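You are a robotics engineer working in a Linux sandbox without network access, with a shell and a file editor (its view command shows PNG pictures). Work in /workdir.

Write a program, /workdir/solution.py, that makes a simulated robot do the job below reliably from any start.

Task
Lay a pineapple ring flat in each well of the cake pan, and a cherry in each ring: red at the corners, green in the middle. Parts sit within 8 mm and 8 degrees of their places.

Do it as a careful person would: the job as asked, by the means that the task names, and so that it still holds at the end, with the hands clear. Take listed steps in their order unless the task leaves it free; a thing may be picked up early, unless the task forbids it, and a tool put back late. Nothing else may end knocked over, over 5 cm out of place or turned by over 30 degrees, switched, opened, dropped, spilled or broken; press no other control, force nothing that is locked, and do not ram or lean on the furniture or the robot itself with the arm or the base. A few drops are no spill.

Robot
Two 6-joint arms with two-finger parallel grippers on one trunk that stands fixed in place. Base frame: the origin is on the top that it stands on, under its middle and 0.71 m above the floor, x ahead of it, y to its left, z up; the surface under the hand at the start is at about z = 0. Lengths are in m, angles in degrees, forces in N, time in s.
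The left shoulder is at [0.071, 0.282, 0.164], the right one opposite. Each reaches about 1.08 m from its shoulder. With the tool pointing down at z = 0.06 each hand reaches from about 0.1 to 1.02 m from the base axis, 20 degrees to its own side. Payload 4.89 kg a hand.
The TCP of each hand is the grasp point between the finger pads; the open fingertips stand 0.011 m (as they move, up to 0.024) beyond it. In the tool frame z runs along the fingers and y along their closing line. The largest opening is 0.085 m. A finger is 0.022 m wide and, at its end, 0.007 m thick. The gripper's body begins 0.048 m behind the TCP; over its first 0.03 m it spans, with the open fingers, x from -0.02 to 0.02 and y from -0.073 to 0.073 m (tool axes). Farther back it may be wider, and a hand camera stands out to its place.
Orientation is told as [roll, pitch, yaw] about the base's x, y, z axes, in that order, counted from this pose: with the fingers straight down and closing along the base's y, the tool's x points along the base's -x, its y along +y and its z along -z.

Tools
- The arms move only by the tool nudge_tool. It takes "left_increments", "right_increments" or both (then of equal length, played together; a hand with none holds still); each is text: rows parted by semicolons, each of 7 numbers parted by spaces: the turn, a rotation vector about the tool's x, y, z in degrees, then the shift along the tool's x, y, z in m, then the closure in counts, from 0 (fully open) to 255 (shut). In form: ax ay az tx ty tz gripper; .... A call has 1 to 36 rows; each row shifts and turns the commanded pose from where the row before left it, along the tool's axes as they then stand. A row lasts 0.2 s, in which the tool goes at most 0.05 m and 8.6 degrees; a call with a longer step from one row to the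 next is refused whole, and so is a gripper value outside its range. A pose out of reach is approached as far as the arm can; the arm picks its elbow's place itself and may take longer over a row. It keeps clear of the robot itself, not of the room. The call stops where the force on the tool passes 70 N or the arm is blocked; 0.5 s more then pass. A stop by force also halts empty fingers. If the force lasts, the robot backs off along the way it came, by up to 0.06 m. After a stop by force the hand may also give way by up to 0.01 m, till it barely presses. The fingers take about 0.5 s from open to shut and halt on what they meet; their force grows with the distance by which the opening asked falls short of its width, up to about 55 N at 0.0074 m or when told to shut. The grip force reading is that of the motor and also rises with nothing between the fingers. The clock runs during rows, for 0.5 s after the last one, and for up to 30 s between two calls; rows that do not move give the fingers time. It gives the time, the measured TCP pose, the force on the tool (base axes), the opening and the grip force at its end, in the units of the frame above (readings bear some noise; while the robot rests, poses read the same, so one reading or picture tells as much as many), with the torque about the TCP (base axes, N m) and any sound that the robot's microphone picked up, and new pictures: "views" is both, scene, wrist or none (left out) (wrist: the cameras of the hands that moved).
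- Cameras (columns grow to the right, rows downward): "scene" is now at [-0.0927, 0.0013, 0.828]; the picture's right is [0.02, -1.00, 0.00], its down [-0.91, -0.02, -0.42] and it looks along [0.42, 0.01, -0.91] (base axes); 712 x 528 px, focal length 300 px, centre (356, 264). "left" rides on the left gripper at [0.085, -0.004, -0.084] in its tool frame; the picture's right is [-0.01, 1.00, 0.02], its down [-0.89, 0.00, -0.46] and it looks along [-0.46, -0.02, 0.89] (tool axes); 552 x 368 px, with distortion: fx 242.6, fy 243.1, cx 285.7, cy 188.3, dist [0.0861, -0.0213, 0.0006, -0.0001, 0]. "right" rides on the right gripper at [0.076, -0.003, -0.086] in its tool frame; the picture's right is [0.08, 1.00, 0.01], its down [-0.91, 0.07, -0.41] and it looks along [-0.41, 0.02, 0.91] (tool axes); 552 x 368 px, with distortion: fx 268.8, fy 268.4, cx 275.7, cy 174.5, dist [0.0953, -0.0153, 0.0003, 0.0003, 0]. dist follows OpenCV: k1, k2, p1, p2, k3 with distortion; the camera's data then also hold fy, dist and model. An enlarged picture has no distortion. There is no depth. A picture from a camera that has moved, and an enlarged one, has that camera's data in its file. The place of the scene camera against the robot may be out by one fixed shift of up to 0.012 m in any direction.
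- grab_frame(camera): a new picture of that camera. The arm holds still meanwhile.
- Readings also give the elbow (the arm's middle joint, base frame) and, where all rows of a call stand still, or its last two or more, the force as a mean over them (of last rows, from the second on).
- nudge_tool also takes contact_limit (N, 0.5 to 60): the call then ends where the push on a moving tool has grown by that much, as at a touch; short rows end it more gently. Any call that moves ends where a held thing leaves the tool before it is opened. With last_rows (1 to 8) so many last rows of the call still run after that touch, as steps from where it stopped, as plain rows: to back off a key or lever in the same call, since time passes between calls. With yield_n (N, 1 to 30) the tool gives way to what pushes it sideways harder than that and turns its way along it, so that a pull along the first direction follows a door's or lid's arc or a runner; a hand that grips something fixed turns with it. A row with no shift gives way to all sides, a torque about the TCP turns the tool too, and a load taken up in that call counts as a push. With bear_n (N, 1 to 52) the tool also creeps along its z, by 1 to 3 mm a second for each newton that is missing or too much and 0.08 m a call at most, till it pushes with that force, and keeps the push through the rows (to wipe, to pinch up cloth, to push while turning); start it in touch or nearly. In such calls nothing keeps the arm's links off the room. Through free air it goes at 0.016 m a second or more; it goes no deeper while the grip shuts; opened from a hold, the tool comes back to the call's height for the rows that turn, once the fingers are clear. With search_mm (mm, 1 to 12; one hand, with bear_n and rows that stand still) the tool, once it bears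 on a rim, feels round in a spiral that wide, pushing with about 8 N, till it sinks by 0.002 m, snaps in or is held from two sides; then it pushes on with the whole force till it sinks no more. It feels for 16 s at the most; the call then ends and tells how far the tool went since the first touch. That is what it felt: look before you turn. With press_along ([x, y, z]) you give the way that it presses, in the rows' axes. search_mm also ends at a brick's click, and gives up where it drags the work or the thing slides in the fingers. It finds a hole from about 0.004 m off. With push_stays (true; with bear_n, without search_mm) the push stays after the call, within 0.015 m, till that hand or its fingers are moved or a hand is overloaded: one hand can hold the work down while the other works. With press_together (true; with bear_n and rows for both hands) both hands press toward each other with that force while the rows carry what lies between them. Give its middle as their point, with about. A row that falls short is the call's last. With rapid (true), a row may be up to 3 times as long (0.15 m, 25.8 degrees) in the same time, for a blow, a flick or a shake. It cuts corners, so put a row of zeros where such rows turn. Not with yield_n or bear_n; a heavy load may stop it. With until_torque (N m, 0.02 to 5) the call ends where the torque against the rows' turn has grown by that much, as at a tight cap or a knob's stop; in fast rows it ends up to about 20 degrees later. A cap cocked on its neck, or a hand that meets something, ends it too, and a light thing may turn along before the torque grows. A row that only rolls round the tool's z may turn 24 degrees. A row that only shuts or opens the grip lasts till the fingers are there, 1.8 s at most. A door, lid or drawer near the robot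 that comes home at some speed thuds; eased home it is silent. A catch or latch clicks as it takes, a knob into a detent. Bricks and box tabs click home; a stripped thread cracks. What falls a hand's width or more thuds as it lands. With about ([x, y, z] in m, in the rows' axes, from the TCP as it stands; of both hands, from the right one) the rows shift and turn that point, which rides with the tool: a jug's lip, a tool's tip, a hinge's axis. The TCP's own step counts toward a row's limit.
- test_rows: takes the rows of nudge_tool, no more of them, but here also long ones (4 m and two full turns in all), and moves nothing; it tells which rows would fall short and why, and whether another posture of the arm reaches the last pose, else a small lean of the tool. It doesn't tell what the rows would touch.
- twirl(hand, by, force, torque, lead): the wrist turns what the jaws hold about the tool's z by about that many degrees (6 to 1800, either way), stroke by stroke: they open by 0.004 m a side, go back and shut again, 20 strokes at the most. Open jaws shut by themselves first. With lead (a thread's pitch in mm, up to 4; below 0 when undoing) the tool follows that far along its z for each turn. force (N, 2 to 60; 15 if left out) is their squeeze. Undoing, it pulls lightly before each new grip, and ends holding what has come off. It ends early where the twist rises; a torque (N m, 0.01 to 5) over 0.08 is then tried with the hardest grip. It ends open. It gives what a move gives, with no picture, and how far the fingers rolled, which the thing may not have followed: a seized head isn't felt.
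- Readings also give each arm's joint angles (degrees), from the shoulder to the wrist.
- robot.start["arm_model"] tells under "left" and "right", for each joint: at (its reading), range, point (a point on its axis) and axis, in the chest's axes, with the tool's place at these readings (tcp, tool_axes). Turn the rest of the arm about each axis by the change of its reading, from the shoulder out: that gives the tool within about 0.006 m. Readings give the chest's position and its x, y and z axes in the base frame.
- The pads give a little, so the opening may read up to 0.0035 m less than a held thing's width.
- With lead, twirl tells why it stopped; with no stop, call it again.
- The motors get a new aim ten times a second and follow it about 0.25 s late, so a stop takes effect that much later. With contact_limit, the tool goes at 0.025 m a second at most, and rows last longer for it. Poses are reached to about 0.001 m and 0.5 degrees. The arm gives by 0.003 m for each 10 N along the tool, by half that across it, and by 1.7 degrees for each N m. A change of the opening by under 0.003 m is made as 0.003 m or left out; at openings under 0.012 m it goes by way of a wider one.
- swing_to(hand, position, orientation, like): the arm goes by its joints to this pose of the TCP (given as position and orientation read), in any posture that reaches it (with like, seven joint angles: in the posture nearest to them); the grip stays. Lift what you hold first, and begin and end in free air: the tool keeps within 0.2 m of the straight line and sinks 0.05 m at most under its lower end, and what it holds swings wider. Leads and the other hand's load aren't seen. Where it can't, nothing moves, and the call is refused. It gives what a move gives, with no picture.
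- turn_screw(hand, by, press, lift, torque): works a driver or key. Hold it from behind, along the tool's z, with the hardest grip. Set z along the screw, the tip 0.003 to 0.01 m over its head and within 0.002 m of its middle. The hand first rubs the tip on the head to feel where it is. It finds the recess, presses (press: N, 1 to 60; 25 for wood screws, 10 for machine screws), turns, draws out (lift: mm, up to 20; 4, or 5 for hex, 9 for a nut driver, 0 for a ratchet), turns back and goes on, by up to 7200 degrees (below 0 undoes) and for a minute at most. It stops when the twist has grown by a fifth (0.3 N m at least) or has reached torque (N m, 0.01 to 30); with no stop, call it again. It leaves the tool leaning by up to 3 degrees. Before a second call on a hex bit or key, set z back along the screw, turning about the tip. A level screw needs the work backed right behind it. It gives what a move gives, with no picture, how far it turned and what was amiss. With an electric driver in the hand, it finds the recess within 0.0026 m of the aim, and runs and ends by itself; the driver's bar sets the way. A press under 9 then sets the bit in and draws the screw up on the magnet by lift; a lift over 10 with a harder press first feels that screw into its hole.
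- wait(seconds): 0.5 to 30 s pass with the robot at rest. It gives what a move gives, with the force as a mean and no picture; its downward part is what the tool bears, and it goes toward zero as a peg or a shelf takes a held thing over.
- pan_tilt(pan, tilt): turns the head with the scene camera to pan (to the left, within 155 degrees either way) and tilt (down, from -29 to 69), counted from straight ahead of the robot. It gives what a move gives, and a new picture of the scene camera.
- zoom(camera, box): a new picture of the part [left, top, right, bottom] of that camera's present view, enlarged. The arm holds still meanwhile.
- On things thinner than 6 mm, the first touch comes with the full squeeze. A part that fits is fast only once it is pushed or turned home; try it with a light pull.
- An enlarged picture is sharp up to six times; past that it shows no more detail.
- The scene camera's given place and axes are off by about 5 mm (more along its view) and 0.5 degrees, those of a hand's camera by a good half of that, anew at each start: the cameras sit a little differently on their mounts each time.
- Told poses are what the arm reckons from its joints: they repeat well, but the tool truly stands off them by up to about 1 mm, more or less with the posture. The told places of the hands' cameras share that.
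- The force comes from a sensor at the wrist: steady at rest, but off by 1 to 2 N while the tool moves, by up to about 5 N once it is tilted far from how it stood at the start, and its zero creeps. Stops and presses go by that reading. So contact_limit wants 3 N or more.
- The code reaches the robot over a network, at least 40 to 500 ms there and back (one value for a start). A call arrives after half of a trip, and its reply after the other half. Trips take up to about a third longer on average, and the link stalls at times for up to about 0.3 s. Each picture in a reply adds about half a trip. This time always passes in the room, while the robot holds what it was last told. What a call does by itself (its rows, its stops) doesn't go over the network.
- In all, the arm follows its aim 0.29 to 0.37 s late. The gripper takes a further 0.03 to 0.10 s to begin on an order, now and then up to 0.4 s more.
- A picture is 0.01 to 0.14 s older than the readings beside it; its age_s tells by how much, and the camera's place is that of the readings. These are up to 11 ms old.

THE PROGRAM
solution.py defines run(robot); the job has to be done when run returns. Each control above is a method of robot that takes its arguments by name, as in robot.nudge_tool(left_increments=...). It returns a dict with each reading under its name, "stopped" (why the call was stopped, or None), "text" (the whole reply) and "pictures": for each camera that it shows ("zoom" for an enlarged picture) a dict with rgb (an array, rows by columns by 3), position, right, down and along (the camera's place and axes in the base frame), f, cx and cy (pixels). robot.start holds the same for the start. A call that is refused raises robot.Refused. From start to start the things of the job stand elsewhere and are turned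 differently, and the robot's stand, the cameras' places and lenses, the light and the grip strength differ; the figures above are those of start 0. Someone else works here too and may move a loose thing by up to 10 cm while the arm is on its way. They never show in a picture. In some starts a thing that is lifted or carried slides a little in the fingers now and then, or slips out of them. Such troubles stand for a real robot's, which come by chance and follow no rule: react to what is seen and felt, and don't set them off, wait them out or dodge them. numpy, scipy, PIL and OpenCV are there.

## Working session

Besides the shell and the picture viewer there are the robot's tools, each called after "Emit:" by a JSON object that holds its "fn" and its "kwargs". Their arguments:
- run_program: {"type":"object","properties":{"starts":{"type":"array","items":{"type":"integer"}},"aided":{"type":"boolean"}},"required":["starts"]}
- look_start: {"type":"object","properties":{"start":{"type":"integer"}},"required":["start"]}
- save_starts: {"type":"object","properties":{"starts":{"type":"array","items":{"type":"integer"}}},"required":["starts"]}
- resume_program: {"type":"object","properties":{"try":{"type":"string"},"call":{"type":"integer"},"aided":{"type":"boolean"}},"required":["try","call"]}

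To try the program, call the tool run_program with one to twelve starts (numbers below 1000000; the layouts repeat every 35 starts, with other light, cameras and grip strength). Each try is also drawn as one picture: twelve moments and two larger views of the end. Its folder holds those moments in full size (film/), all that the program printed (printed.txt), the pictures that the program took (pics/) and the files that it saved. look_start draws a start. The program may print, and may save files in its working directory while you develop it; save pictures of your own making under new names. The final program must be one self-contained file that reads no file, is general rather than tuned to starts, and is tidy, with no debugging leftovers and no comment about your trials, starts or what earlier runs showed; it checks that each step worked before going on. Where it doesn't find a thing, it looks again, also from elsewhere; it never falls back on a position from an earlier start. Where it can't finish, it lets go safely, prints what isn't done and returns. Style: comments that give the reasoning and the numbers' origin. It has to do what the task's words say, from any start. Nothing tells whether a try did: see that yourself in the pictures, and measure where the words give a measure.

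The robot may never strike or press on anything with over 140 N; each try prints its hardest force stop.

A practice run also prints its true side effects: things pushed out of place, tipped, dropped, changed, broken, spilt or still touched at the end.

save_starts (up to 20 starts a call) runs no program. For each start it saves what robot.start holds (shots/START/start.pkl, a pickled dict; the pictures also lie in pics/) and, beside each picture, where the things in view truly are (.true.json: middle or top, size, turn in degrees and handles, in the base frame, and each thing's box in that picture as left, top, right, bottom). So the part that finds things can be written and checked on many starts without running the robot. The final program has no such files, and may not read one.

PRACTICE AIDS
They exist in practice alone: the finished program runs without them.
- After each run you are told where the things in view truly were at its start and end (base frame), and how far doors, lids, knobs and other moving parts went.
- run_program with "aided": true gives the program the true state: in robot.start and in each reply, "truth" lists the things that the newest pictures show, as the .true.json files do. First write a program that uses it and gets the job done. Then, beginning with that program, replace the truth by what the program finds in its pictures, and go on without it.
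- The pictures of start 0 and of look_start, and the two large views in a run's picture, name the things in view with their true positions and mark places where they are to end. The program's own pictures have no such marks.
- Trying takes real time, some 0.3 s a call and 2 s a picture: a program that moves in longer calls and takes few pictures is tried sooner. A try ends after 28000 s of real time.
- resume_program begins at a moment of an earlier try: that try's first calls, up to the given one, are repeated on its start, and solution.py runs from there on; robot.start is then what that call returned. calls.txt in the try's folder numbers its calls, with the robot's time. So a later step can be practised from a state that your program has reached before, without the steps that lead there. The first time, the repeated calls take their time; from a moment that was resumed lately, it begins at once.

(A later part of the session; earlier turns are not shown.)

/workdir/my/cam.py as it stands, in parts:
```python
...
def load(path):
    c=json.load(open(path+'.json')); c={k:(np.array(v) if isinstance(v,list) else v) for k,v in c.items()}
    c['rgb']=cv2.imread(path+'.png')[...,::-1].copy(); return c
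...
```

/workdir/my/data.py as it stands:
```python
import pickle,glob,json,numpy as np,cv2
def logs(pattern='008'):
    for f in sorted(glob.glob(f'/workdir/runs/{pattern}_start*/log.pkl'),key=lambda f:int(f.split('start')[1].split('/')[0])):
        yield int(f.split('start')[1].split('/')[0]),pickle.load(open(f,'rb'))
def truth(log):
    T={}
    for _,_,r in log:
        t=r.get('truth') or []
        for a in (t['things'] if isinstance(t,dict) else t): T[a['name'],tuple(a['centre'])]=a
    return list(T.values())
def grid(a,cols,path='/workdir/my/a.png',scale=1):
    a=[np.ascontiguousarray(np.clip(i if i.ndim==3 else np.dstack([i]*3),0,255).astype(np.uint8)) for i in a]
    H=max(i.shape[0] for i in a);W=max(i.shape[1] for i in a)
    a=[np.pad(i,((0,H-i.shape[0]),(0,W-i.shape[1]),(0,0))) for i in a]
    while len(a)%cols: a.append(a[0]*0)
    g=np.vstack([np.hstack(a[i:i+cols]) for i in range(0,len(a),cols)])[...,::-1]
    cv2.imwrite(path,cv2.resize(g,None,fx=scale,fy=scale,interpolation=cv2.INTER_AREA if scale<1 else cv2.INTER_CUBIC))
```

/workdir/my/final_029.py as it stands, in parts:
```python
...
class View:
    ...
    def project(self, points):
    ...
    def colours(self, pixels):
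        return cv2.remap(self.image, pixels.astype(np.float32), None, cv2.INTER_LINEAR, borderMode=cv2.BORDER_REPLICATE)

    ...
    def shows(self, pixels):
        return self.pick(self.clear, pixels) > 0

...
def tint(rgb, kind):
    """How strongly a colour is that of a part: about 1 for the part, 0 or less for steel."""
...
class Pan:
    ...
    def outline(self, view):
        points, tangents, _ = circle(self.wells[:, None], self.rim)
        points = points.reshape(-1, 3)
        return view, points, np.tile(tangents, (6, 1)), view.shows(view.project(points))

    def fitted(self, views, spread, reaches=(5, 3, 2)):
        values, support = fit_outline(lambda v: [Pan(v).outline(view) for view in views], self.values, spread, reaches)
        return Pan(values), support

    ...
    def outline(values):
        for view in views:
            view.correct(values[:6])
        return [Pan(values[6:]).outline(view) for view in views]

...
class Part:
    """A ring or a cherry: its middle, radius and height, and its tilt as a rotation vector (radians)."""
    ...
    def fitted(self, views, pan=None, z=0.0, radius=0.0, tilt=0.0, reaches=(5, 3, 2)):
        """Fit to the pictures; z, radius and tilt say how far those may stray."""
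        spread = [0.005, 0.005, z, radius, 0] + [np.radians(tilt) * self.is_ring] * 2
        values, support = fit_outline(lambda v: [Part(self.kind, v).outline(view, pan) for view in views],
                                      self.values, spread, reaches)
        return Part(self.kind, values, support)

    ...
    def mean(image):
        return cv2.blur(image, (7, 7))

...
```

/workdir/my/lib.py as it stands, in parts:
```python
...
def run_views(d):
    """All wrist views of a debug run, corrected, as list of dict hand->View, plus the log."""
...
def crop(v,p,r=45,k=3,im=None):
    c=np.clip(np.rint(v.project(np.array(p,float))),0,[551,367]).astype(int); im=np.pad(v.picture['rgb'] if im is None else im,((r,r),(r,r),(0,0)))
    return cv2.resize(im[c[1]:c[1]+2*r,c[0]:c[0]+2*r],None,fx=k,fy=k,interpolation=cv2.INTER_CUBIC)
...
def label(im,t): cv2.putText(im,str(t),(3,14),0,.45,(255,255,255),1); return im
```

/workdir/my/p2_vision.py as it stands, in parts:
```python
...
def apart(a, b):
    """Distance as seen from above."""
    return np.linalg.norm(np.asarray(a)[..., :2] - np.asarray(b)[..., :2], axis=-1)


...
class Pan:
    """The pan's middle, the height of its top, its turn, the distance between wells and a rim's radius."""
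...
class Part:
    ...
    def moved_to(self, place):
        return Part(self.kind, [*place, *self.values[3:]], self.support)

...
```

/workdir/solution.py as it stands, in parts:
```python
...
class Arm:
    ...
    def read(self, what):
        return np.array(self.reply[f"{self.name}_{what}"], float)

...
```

Emit:
{"fn": "run_program", "kwargs": {"starts": [1007,1028,1022], "aided": true}}

```text
start 1007: the program ran to its end; ended at 880 s after 342 calls; force stops 0; side effects: none; picture: runs/030_start1007/film.png
truly, at the start (base frame, m): grey cake pan middle [0.269, 0.011, 0.007], turned 83.0 degrees; pineapple ring middle [0.241, 0.381, 0.002], turned 89.0 degrees; pineapple ring middle [0.24, 0.284, 0.002], turned 136.0 degrees; pineapple ring middle [0.342, 0.38, 0.002], turned -177.0 degrees; pineapple ring middle [0.341, 0.283, 0.002], turned -130.0 degrees; pineapple ring middle [0.443, 0.379, 0.002], turned -83.0 degrees; pineapple ring middle [0.442, 0.282, 0.002], turned -36.0 degrees; red cherry middle [0.333, -0.299, 0.005], turned -179.0 degrees; red cherry middle [0.284, -0.376, 0.005], turned 30.0 degrees; red cherry middle [0.215, -0.285, 0.005], turned -157.0 degrees; green cherry middle [0.238, -0.362, 0.005], turned -41.0 degrees; red cherry middle [0.276, -0.295, 0.005], turned 174.0 degrees; lid middle [0.692, 0.226, 0.102], turned -5.0 degrees; cake leaflet middle [0.575, -0.122, 0.123], turned -105.0 degrees; tea tin middle [0.692, 0.226, 0.05], turned -5.0 degrees; lid middle [0.641, 0.464, 0.102], turned -108.0 degrees
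truly, at the end (base frame, m): grey cake pan middle [0.269, 0.011, 0.007], turned 83.0 degrees; pineapple ring middle [0.32, 0.009, 0.002], turned 90.0 degrees; pineapple ring middle [0.206, -0.083, 0.002], turned 137.0 degrees; pineapple ring middle [0.232, 0.116, 0.002], turned 167.0 degrees; pineapple ring middle [0.309, -0.096, 0.002], turned -129.0 degrees; pineapple ring middle [0.332, 0.105, 0.002], turned -84.0 degrees; pineapple ring middle [0.221, 0.015, 0.002], turned -34.0 degrees; red cherry middle [0.207, -0.083, 0.005], turned -164.0 degrees; green cherry middle [0.319, 0.011, 0.005], turned 78.0 degrees; red cherry middle [0.309, -0.096, 0.005], turned 29.0 degrees; red cherry middle [0.232, 0.118, 0.005], turned -156.0 degrees; green cherry middle [0.22, 0.017, 0.005], turned -42.0 degrees; red cherry middle [0.333, 0.106, 0.005], turned 178.0 degrees
Looking again: a red cherry is not where it was
Done: each well holds its ring and its cherry.

start 1028: the program ran to its end; ended at 792 s after 346 calls; force stops 0; side effects: none; picture: runs/030_start1028/film.png
truly, at the start (base frame, m): grey cake pan middle [0.313, -0.146, 0.011], turned -101.0 degrees; pineapple ring middle [0.303, 0.282, 0.006], turned 83.0 degrees; pineapple ring middle [0.293, 0.197, 0.006], turned 130.0 degrees; pineapple ring middle [0.389, 0.272, 0.006], turned 177.0 degrees; pineapple ring middle [0.379, 0.187, 0.006], turned -136.0 degrees; pineapple ring middle [0.475, 0.262, 0.006], turned -89.0 degrees; pineapple ring middle [0.465, 0.177, 0.006], turned -42.0 degrees; lid middle [0.666, 0.169, 0.085], turned -19.0 degrees; spice jar middle [0.666, 0.169, 0.043], turned -19.0 degrees; lid middle [0.637, 0.346, 0.104], turned -176.0 degrees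; cake leaflet middle [0.593, -0.151, 0.123], turned -93.0 degrees; spice jar middle [0.33, -0.565, 0.043], turned -103.0 degrees; tea tin middle [0.637, 0.346, 0.053], turned -176.0 degrees; small steel tray middle [0.263, -0.397, -0.001], turned -96.0 degrees; large steel tray middle [0.384, 0.229, -0.001], turned -97.0 degrees
truly, at the end (base frame, m): grey cake pan middle [0.313, -0.146, 0.011], turned -101.0 degrees; pineapple ring middle [0.356, -0.155, 0.006], turned 83.0 degrees; pineapple ring middle [0.338, -0.236, 0.006], turned 134.0 degrees; pineapple ring middle [0.285, -0.05, 0.006], turned 179.0 degrees; pineapple ring middle [0.253, -0.226, 0.006], turned -135.0 degrees; pineapple ring middle [0.371, -0.07, 0.006], turned -89.0 degrees; pineapple ring middle [0.27, -0.141, 0.006], turned -42.0 degrees; red cherry middle [0.37, -0.069, 0.009], turned 87.0 degrees; green cherry middle [0.355, -0.154, 0.009], turned -50.0 degrees; red cherry middle [0.337, -0.235, 0.009], turned 158.0 degrees; red cherry middle [0.285, -0.051, 0.009], turned 115.0 degrees; green cherry middle [0.269, -0.139, 0.009], turned 44.0 degrees; red cherry middle [0.253, -0.224, 0.009], turned 55.0 degrees
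truly, parts that move: microwave time dial turns from 0 (shut) to 330 (open) degrees: 0 at the start, 0 to 0 on the way, 0 at the end; microwave start button slides from 0 (shut) to 2 (open) mm: -0 at the start, -0 to -0 on the way, -0 at the end; microwave stop button slides from 0 (shut) to 2 (open) mm: -0 at the start, -0 to -0 on the way, -0 at the end
Looking again: a red cherry did not come to lie in its place
Done: each well holds its ring and its cherry.

start 1022: the program ran to its end; ended at 793 s after 337 calls; force stops 0; side effects: none; picture: runs/030_start1022/film.png
truly, at the start (base frame, m): grey cake pan middle [0.301, 0.001, 0.012], turned 175.0 degrees; pineapple ring middle [0.224, 0.34, 0.007], turned 152.0 degrees; pineapple ring middle [0.288, 0.469, 0.007], turned -161.0 degrees; pineapple ring middle [0.315, 0.364, 0.007], turned -114.0 degrees; pineapple ring middle [0.38, 0.493, 0.007], turned -67.0 degrees; pineapple ring middle [0.407, 0.388, 0.007], turned -20.0 degrees; red cherry middle [0.369, -0.233, 0.01], turned -4.0 degrees; green cherry middle [0.377, -0.297, 0.01], turned 37.0 degrees; red cherry middle [0.298, -0.322, 0.01], turned 15.0 degrees; red cherry middle [0.31, -0.267, 0.01], turned 76.0 degrees; green cherry middle [0.254, -0.277, 0.01], turned 46.0 degrees; red cherry middle [0.258, -0.358, 0.01], turned 80.0 degrees; cake leaflet middle [0.632, -0.029, 0.131], turned -87.0 degrees; tumbler middle [0.585, -0.43, 0.045], turned -112.0 degrees; large steel tray middle [0.302, 0.416, 0.0], turned -75.0 degrees; small steel tray middle [0.309, -0.291, -0.001], turned -77.0 degrees
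truly, at the end (base frame, m): grey cake pan middle [0.301, 0.001, 0.012], turned 175.0 degrees; pineapple ring middle [0.41, 0.044, 0.006], turned 60.0 degrees; pineapple ring middle [0.4, -0.059, 0.006], turned 151.0 degrees; pineapple ring middle [0.203, 0.062, 0.006], turned -161.0 degrees; pineapple ring middle [0.19, -0.04, 0.006], turned -114.0 degrees; pineapple ring middle [0.308, 0.051, 0.006], turned -68.0 degrees; pineapple ring middle [0.298, -0.051, 0.006], turned -20.0 degrees; red cherry middle [0.203, 0.062, 0.01], turned 0.0 degrees; green cherry middle [0.298, -0.05, 0.01], turned 37.0 degrees; red cherry middle [0.19, -0.04, 0.01], turned 13.0 degrees; red cherry middle [0.41, 0.044, 0.01], turned 76.0 degrees; green cherry middle [0.308, 0.053, 0.01], turned 48.0 degrees; red cherry middle [0.401, -0.059, 0.01], turned 67.0 degrees
Looking again: a red cherry is not where it was
Done: each well holds its ring and its cherry.
```

```bash
cd /workdir/my && cp final_029.py ../solution.py; cd ../runs; python3 - <<'E'
import re
for d in ('030_start1007','030_start1028'):
    s=open(d+'/dbg.txt').read(); print(d)
    for b in s.split('PLAN')[1:]:
        if b.startswith(' ring') or 'grip' not in b: continue
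        g=lambda k:' '.join('s%s%s'%(m[0],m[1].replace(' ','')) for m in re.findall(k+r' .* s([0-9.]+) err (\[[^\]]*\])',b))
        print(b.split()[0],b.split()[2],'pic',re.findall(r'held pic (\d+)',b)[-1:],'lay',re.search(r'lay (\[.*?\])',b)[1],'| held',g('held pic'),'| hand',[eval(m)[:2] for m in re.findall(r'in hand (\[.*?\])',b)],'| pan',[(m[0],m[1]) for m in re.findall(r'pan s([0-9.]+) .*err (\[.*?\])',b)][1:2])
E
```

```text
030_start1007
red 5 pic ['56'] lay [30.0, 20.0] | held s0.89[0.2,0.9,-0.2] s0.00[-0.0,0.5,0.4] s0.00[-0.1,-0.1,-0.0] | hand [[-8.6, 0.1], [-8.6, 0.1], [-8.6, 0.1]] | pan [('0.81', '[-0.8, 1.0, -0.0]')]
red 4 pic ['73'] lay [0.0, 10.0] | held s0.94[0.6,1.0,-1.6] s0.65[1.4,1.0,-1.6] s0.65[-0.0,1.6,-0.7] | hand [[-7.4, 0.7], [-8.7, 0.4], [-7.1, 0.7]] | pan [('0.75', '[-0.0, 1.0, -0.0]')]
red 1 pic ['79'] lay [30.0, 0.0] | held s0.59[0.0,1.0,-0.5] s0.83[0.3,0.9,-0.4] s0.00[-0.0,0.7,0.1] | hand [[-0.6, 0.3], [-0.9, 0.1], [-0.9, 0.1]] | pan [('0.88', '[-1.0, 0.6, -0.0]')]
red 0 pic ['85'] lay [15.0, 10.0] | held s0.61[0.5,1.3,-0.4] s0.00[-0.3,0.7,-0.2] s0.00[-0.3,1.4,0.1] | hand [[-6.5, 0.3], [-6.5, 0.3], [-6.5, 0.3]] | pan [('0.83', '[-0.3, 0.8, -0.0]')]
green 2 pic ['91'] lay [90.0, 30.0] | held s0.74[-0.1,0.4,-0.5] s0.00[-0.6,0.6,-0.5] s0.68[0.4,-4.1,-0.2] | hand [[-9.9, 0.1], [-9.9, 0.1], [-5.5, -0.6]] | pan [('0.76', '[-0.3, 0.6, -0.0]')]
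green 3 pic ['97'] lay [60.0, 20.0] | held s1.00[-0.1,1.1,-0.5] s1.00[-0.9,-0.0,-0.2] s0.94[-0.5,0.6,0.0] | hand [[-8.8, -0.0], [-8.5, -0.3], [-8.5, 0.0]] | pan [('0.75', '[-1.0, 0.4, -0.0]')]
030_start1028
red 4 pic ['56'] lay [60.0, 30.0] | held s0.89[0.5,-0.7,-1.0] s0.88[0.5,-0.2,-0.7] s0.76[-0.2,-0.7,-0.7] | hand [[-9.8, 0.0], [-9.9, -0.2], [-10.0, 0.0]] | pan [('0.86', '[0.2, -0.1, -0.6]')]
red 5 pic ['62'] lay [-60.0, 0.0] | held s1.00[0.2,0.1,0.3] s0.88[0.7,-0.4,-0.1] s0.76[0.7,-0.6,-0.5] | hand [[0.1, -0.1], [-0.0, 0.1], [-0.1, -0.2]] | pan [('0.96', '[-0.5, 0.4, -0.6]')]
red 0 pic ['68'] lay [30.0, 10.0] | held s0.65[-0.4,-0.2,-0.3] s0.71[0.4,-0.7,-0.4] s0.56[0.3,0.1,-0.4] | hand [[-5.8, -0.1], [-6.0, -0.1], [-6.3, 0.1]] | pan [('0.95', '[0.0, -0.4, -0.6]')]
red 1 pic ['84'] lay [15.0, 20.0] | held s0.71[-0.6,-0.6,-0.0] s0.00[-0.7,-0.7,-0.8] s0.00[-0.4,-1.0,-0.2] | hand [[-9.0, -0.4], [-9.0, -0.4], [-9.0, -0.4]] | pan [('0.94', '[-0.4, -0.7, -0.6]')]
green 3 pic ['90'] lay [15.0, 20.0] | held s0.79[0.0,-0.9,0.2] s0.00[-0.3,-0.5,-0.0] s0.00[-0.2,-0.5,-0.1] | hand [[-8.8, -0.1], [-8.8, -0.1], [-8.8, -0.1]] | pan [('0.84', '[-0.3, -0.0, -0.6]')]
green 2 pic ['96'] lay [30.0, 10.0] | held s0.56[0.6,-0.2,-0.2] s0.82[-0.1,0.1,-0.4] s0.56[0.1,0.3,-0.7] | hand [[-7.2, 0.1], [-6.6, -0.3], [-6.7, 0.4]] | pan [('0.83', '[0.1, -0.1, -0.6]')]
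```

```bash
cd /workdir/runs; grep -A12 "held pic 68" 030_start1028/dbg.txt | cut -c1-135; grep -E "laid ring.*seat 0|CENTRED" 030_start1028/dbg.txt | cut -c1-150; cd ../my; cat > t28.py <<'E'
from lib import *
D,get=run_views('030_start1028'); ims=[]; pan=Pan(D['pan'])
for k in (67,68,69):
    v=get(k); T=D['log'][k]['truth']; W=pan.wells[0]
    r=min((t for t in T if 'ring' in t['name']),key=lambda t:apart(t['centre'],W)); c=min((t for t in T if 'cherry' in t['name']),key=lambda t:apart(t['centre'],W))
    print(k,'ring',r['centre'],'cherry',c['centre'],'well',W*1e3); ims.append(label(crop(v,r['centre'],70,2),k))
grid(ims,3)
E
python3 t28.py
```

```text
 501.4   held pic 68 red [338.3, -234.9, 38.6] r8.6 h17.8 tilt0.0 s0.56 err [0.3, 0.1, -0.4] ttilt 0 in hand [-6.3, 0.1, 28.5] F 1.3
 501.4      pan s0.95 pan [313.0, -146.4, 26.4] yaw79.1 pitch87.8 err [0.0, -0.4, -0.6]
 505.9   touch None F [-1.5 -0.4  0. ] miss [-0.9, -0.2, -0.3] lean 10.0 depth 27.5
 510.6   settle miss [0.3, 0.4, -0.7]
 513.3   touch None F [ 0.1 -0.3  2.5] miss [-0.8, -0.3, 0.6] lean 10.0 depth 27.5
 518.6      pan s0.86 pan [313.2, -146.8, 26.4] yaw79.1 pitch87.8 err [0.2, -0.8, -0.6]
 518.6 TROUBLE in lay pic 69 a red cherry did not come to lie in its place
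 575.6      pan s0.91 pan [313.1, -145.7, 26.4] yaw79.2 pitch87.8 err [0.1, 0.3, -0.6]
 575.6 inspect pic 79 
        ring [355.0, -153.3, 7.2] r26.6 h12.2 tilt0.0 s1.00 err [-0.0, -0.3, 1.2] ttilt 0 seat 2 
        ring [338.7, -235.3, 7.6] r26.7 h12.2 tilt0.0 s1.00 err [0.7, 0.7, 1.6] ttilt 0 seat 0 
        ring [268.8, -138.9, 7.7] r26.4 h12.2 tilt0.0 s0.98 err [0.8, 0.1, 1.7] ttilt 0 seat 3 
        ring [285.1, -50.5, 6.7] r26.7 h12.2 tilt0.0 s0.98 err [0.1, -0.5, 0.7] ttilt 0 seat 5 
 156.1   laid ring [338.9, -235.9, 5.1] r26.9 h12.2 tilt0.0 s1.00 err [0.9, -0.9, -0.9] ttilt 0 off 4.4 seat 0
67 ring [0.338, -0.235, 0.006] cherry [0.338, -0.239, 0.052] well [ 339.84 -240.11   26.41]
68 ring [0.338, -0.235, 0.006] cherry [0.338, -0.235, 0.039] well [ 339.84 -240.11   26.41]
69 ring [0.338, -0.236, 0.006] cherry [0.337, -0.235, 0.009] well [ 339.84 -240.11   26.41]
```

View /workdir/my/a.png

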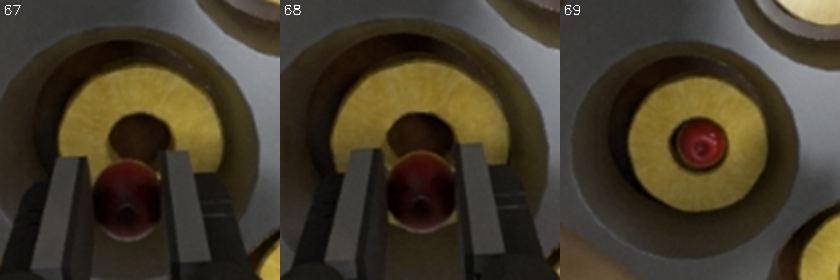

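```bash
cd /workdir/my
cat ../runs/0{22,23,26,27,30}_*/dbg.txt | grep "laid ring" | sed -E 's/.* off ([0-9.]+) .*/\1/' | sort -n | awk '{a[NR]=$1} END{print NR,"rings; median",a[int(NR/2)],"top:"; for(i=NR-11;i<=NR;i++) printf "%s ",a[i]; print ""}'
cat > hc.py <<'E'
from lib import *
def fill(p,v):
    P=p.outline(v)[1]; px=v.project(p.place+.8*(P-p.place)); sh=v.shows(px)
    return np.clip(tint(v.colours(px[None])[0],p.kind),0,.5)[sh].mean()*2 if sh.sum()>5 else 0
rng=np.random.default_rng(0); out=[]
runs=sorted(d.split('/')[-2] for d in glob.glob('/workdir/runs/0*/dbg.pkl') if d.split('/')[-2][:3] in('022','023','026','027','030'))
for d in runs[int(sys.argv[1])::2]:
    D,get=run_views(d)
    for b in open(f'/workdir/runs/{d}/dbg.txt').read().split('PLAN')[1:]:
        H=re.findall(r'held pic (\d+) (red|green) (\[.*?\]) r([0-9.]+) h([0-9.]+) .* err (\[.*?\]) .* in hand (\[.*?\])',b)
        if len(H)<3: continue
        for n,(k,kind,pl,r,h,err,ih) in enumerate(H):
            v=get(int(k)); true=(np.array(eval(pl))-eval(err))/1e3
            base=np.median([eval(x[6]) for x in H],0)/1e3; base[1]=0; good=v.tcp+v.tool@base
            if apart(good,true)>.002: continue
            for slide in (0,rng.choice([-1,1])*rng.uniform(.002,.005)):
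                e=Part(kind,[*good+slide*v.tool[:,0],float(r)/1e3,float(h)/1e3]); C=[e,e.fitted([v],reaches=(3,2)),e.fitted([v],reaches=(12,6,3,2))]
                out.append((d,k,slide,[(1e3*np.linalg.norm(c.place-good),c.support,fill(c,v),1e3*abs((c.place-v.tcp)@v.tool[:,1])) for c in C]))
pickle.dump(out,open(f'hc{sys.argv[1]}.pkl','wb'))
E
(OMP_NUM_THREADS=1 python3 hc.py 0 & OMP_NUM_THREADS=1 python3 hc.py 1; wait); python3 - <<'E'
import pickle,numpy as np
O=pickle.load(open('hc0.pkl','rb'))+pickle.load(open('hc1.pkl','rb'))
def now(e,n,w):
    s=n if n[1]>.65 else w
    return s if s[1]>.55 and s[3]<1.5 else e
def mk(m,lo=.55):
    def f(e,n,w):
        C=[(c[2]+b,c) for c,b in ((n,m),(w,0)) if c[1]>lo and c[3]<1.5]+[(e[2],e)]
        return max(C,key=lambda x:x[0])[1]
    return f
def mk2(m):
    def f(e,n,w):
        s=n if n[1]>.65 else w
        return s if s[1]>.55 and s[3]<1.5 and s[2]>e[2]-m else e
    return f
for name,f in [('now',now)]+[('veto%.2f'%m,mk2(m)) for m in (0.001,.03,.06)]+[('max%.2f'%m,mk(m)) for m in (0,.03)]:
    print(name,end=': ')
    for sl in (0,1):
        E=np.array([f(*o[3])[0] for o in O if (o[2]!=0)==sl]); print('slid' if sl else 'still',len(E),'>1.5:',(E>1.5).sum(),'>2.5:',(E>2.5).sum(),'max %.1f'%E.max(),end=' | ')
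    print()
E
```

```text
234 rings; median 1.1 top:
2.9 2.9 2.9 2.9 3.0 3.0 3.1 3.1 3.2 3.7 4.1 4.4 
now: still 691 >1.5: 7 >2.5: 2 max 5.0 | slid 691 >1.5: 208 >2.5: 148 max 14.5 | 
veto0.00: still 691 >1.5: 3 >2.5: 0 max 1.8 | slid 691 >1.5: 215 >2.5: 149 max 6.7 | 
veto0.03: still 691 >1.5: 3 >2.5: 0 max 1.8 | slid 691 >1.5: 209 >2.5: 147 max 9.5 | 
veto0.06: still 691 >1.5: 3 >2.5: 0 max 1.8 | slid 691 >1.5: 209 >2.5: 147 max 9.5 | 
max0.00: still 691 >1.5: 3 >2.5: 0 max 1.8 | slid 691 >1.5: 205 >2.5: 137 max 6.7 | 
max0.03: still 691 >1.5: 2 >2.5: 0 max 1.8 | slid 691 >1.5: 202 >2.5: 136 max 6.7 | 
```

```bash
cd /workdir/my; python3 - <<'E'
s=open('hc.py').read()
s=s.replace("rng=np","""def match(p,v,cap=.5):
    P=p.outline(v)[1]; px=v.project(p.place+np.array([.8,1.2])[:,None,None]*(P-p.place))
    c=np.clip(tint(v.colours(px),p.kind),0,cap)/cap
    return (c[0]-c[1]).mean()
rng=np""")
s=s.replace("e.fitted([v],reaches=(12,6,3,2))]","""e.fitted([v],reaches=(12,6,3,2))]
                for cap in (.5,1):
                    g=max((e.moved_to(e.place+x*v.tool[:,0]) for x in np.arange(-8,9)*.001),key=lambda p:match(p,v,cap)); g.gain=match(g,v,cap)-match(e,v,cap); C+=[g,g.fitted([v],reaches=(3,2))]""")
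s=s.replace("fill(c,v),1e3*abs((c.place-v.tcp)@v.tool[:,1]))","match(c,v),1e3*abs((c.place-v.tcp)@v.tool[:,1]),getattr(c,'gain',0))")
open('hc2.py','w').write(s)
E
(OMP_NUM_THREADS=1 python3 hc2.py 0 & OMP_NUM_THREADS=1 python3 hc2.py 1; wait); python3 - <<'E'
import pickle,numpy as np
O=pickle.load(open('hc0.pkl','rb'))+pickle.load(open('hc1.pkl','rb'))
def mk(i,m):
    def f(*C):
        g,s=(C[i],C[i+1]) if C[i][4]>m else (C[0],C[1])
        return s if s[1]>.55 and s[3]<1.5 else g
    return f
for name,f in [('cap%d gain%.2f'%(i,m),mk(i,m)) for i in (3,5) for m in (0,.05,.1,.15)]:
    print(name,end=': ')
    for sl in (0,1):
        E=np.array([f(*o[3])[0] for o in O if (o[2]!=0)==sl]); print('slid' if sl else 'still',len(E),'>1.5:',(E>1.5).sum(),'>2.5:',(E>2.5).sum(),'max %.1f'%E.max(),end=' | ')
    print()
E
```

```text
cap3 gain0.00: still 691 >1.5: 41 >2.5: 1 max 3.0 | slid 691 >1.5: 32 >2.5: 0 max 2.4 | 
cap3 gain0.05: still 691 >1.5: 16 >2.5: 0 max 2.4 | slid 691 >1.5: 36 >2.5: 1 max 3.3 | 
cap3 gain0.10: still 691 >1.5: 5 >2.5: 0 max 2.4 | slid 691 >1.5: 50 >2.5: 7 max 3.3 | 
cap3 gain0.15: still 691 >1.5: 3 >2.5: 0 max 2.4 | slid 691 >1.5: 54 >2.5: 7 max 3.3 | 
cap5 gain0.00: still 691 >1.5: 23 >2.5: 1 max 3.0 | slid 691 >1.5: 23 >2.5: 0 max 2.5 | 
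cap5 gain0.05: still 691 >1.5: 17 >2.5: 1 max 3.0 | slid 691 >1.5: 27 >2.5: 1 max 3.1 | 
cap5 gain0.10: still 691 >1.5: 9 >2.5: 1 max 3.0 | slid 691 >1.5: 37 >2.5: 7 max 3.3 | 
cap5 gain0.15: still 691 >1.5: 2 >2.5: 0 max 1.8 | slid 691 >1.5: 48 >2.5: 11 max 3.8 | 
```

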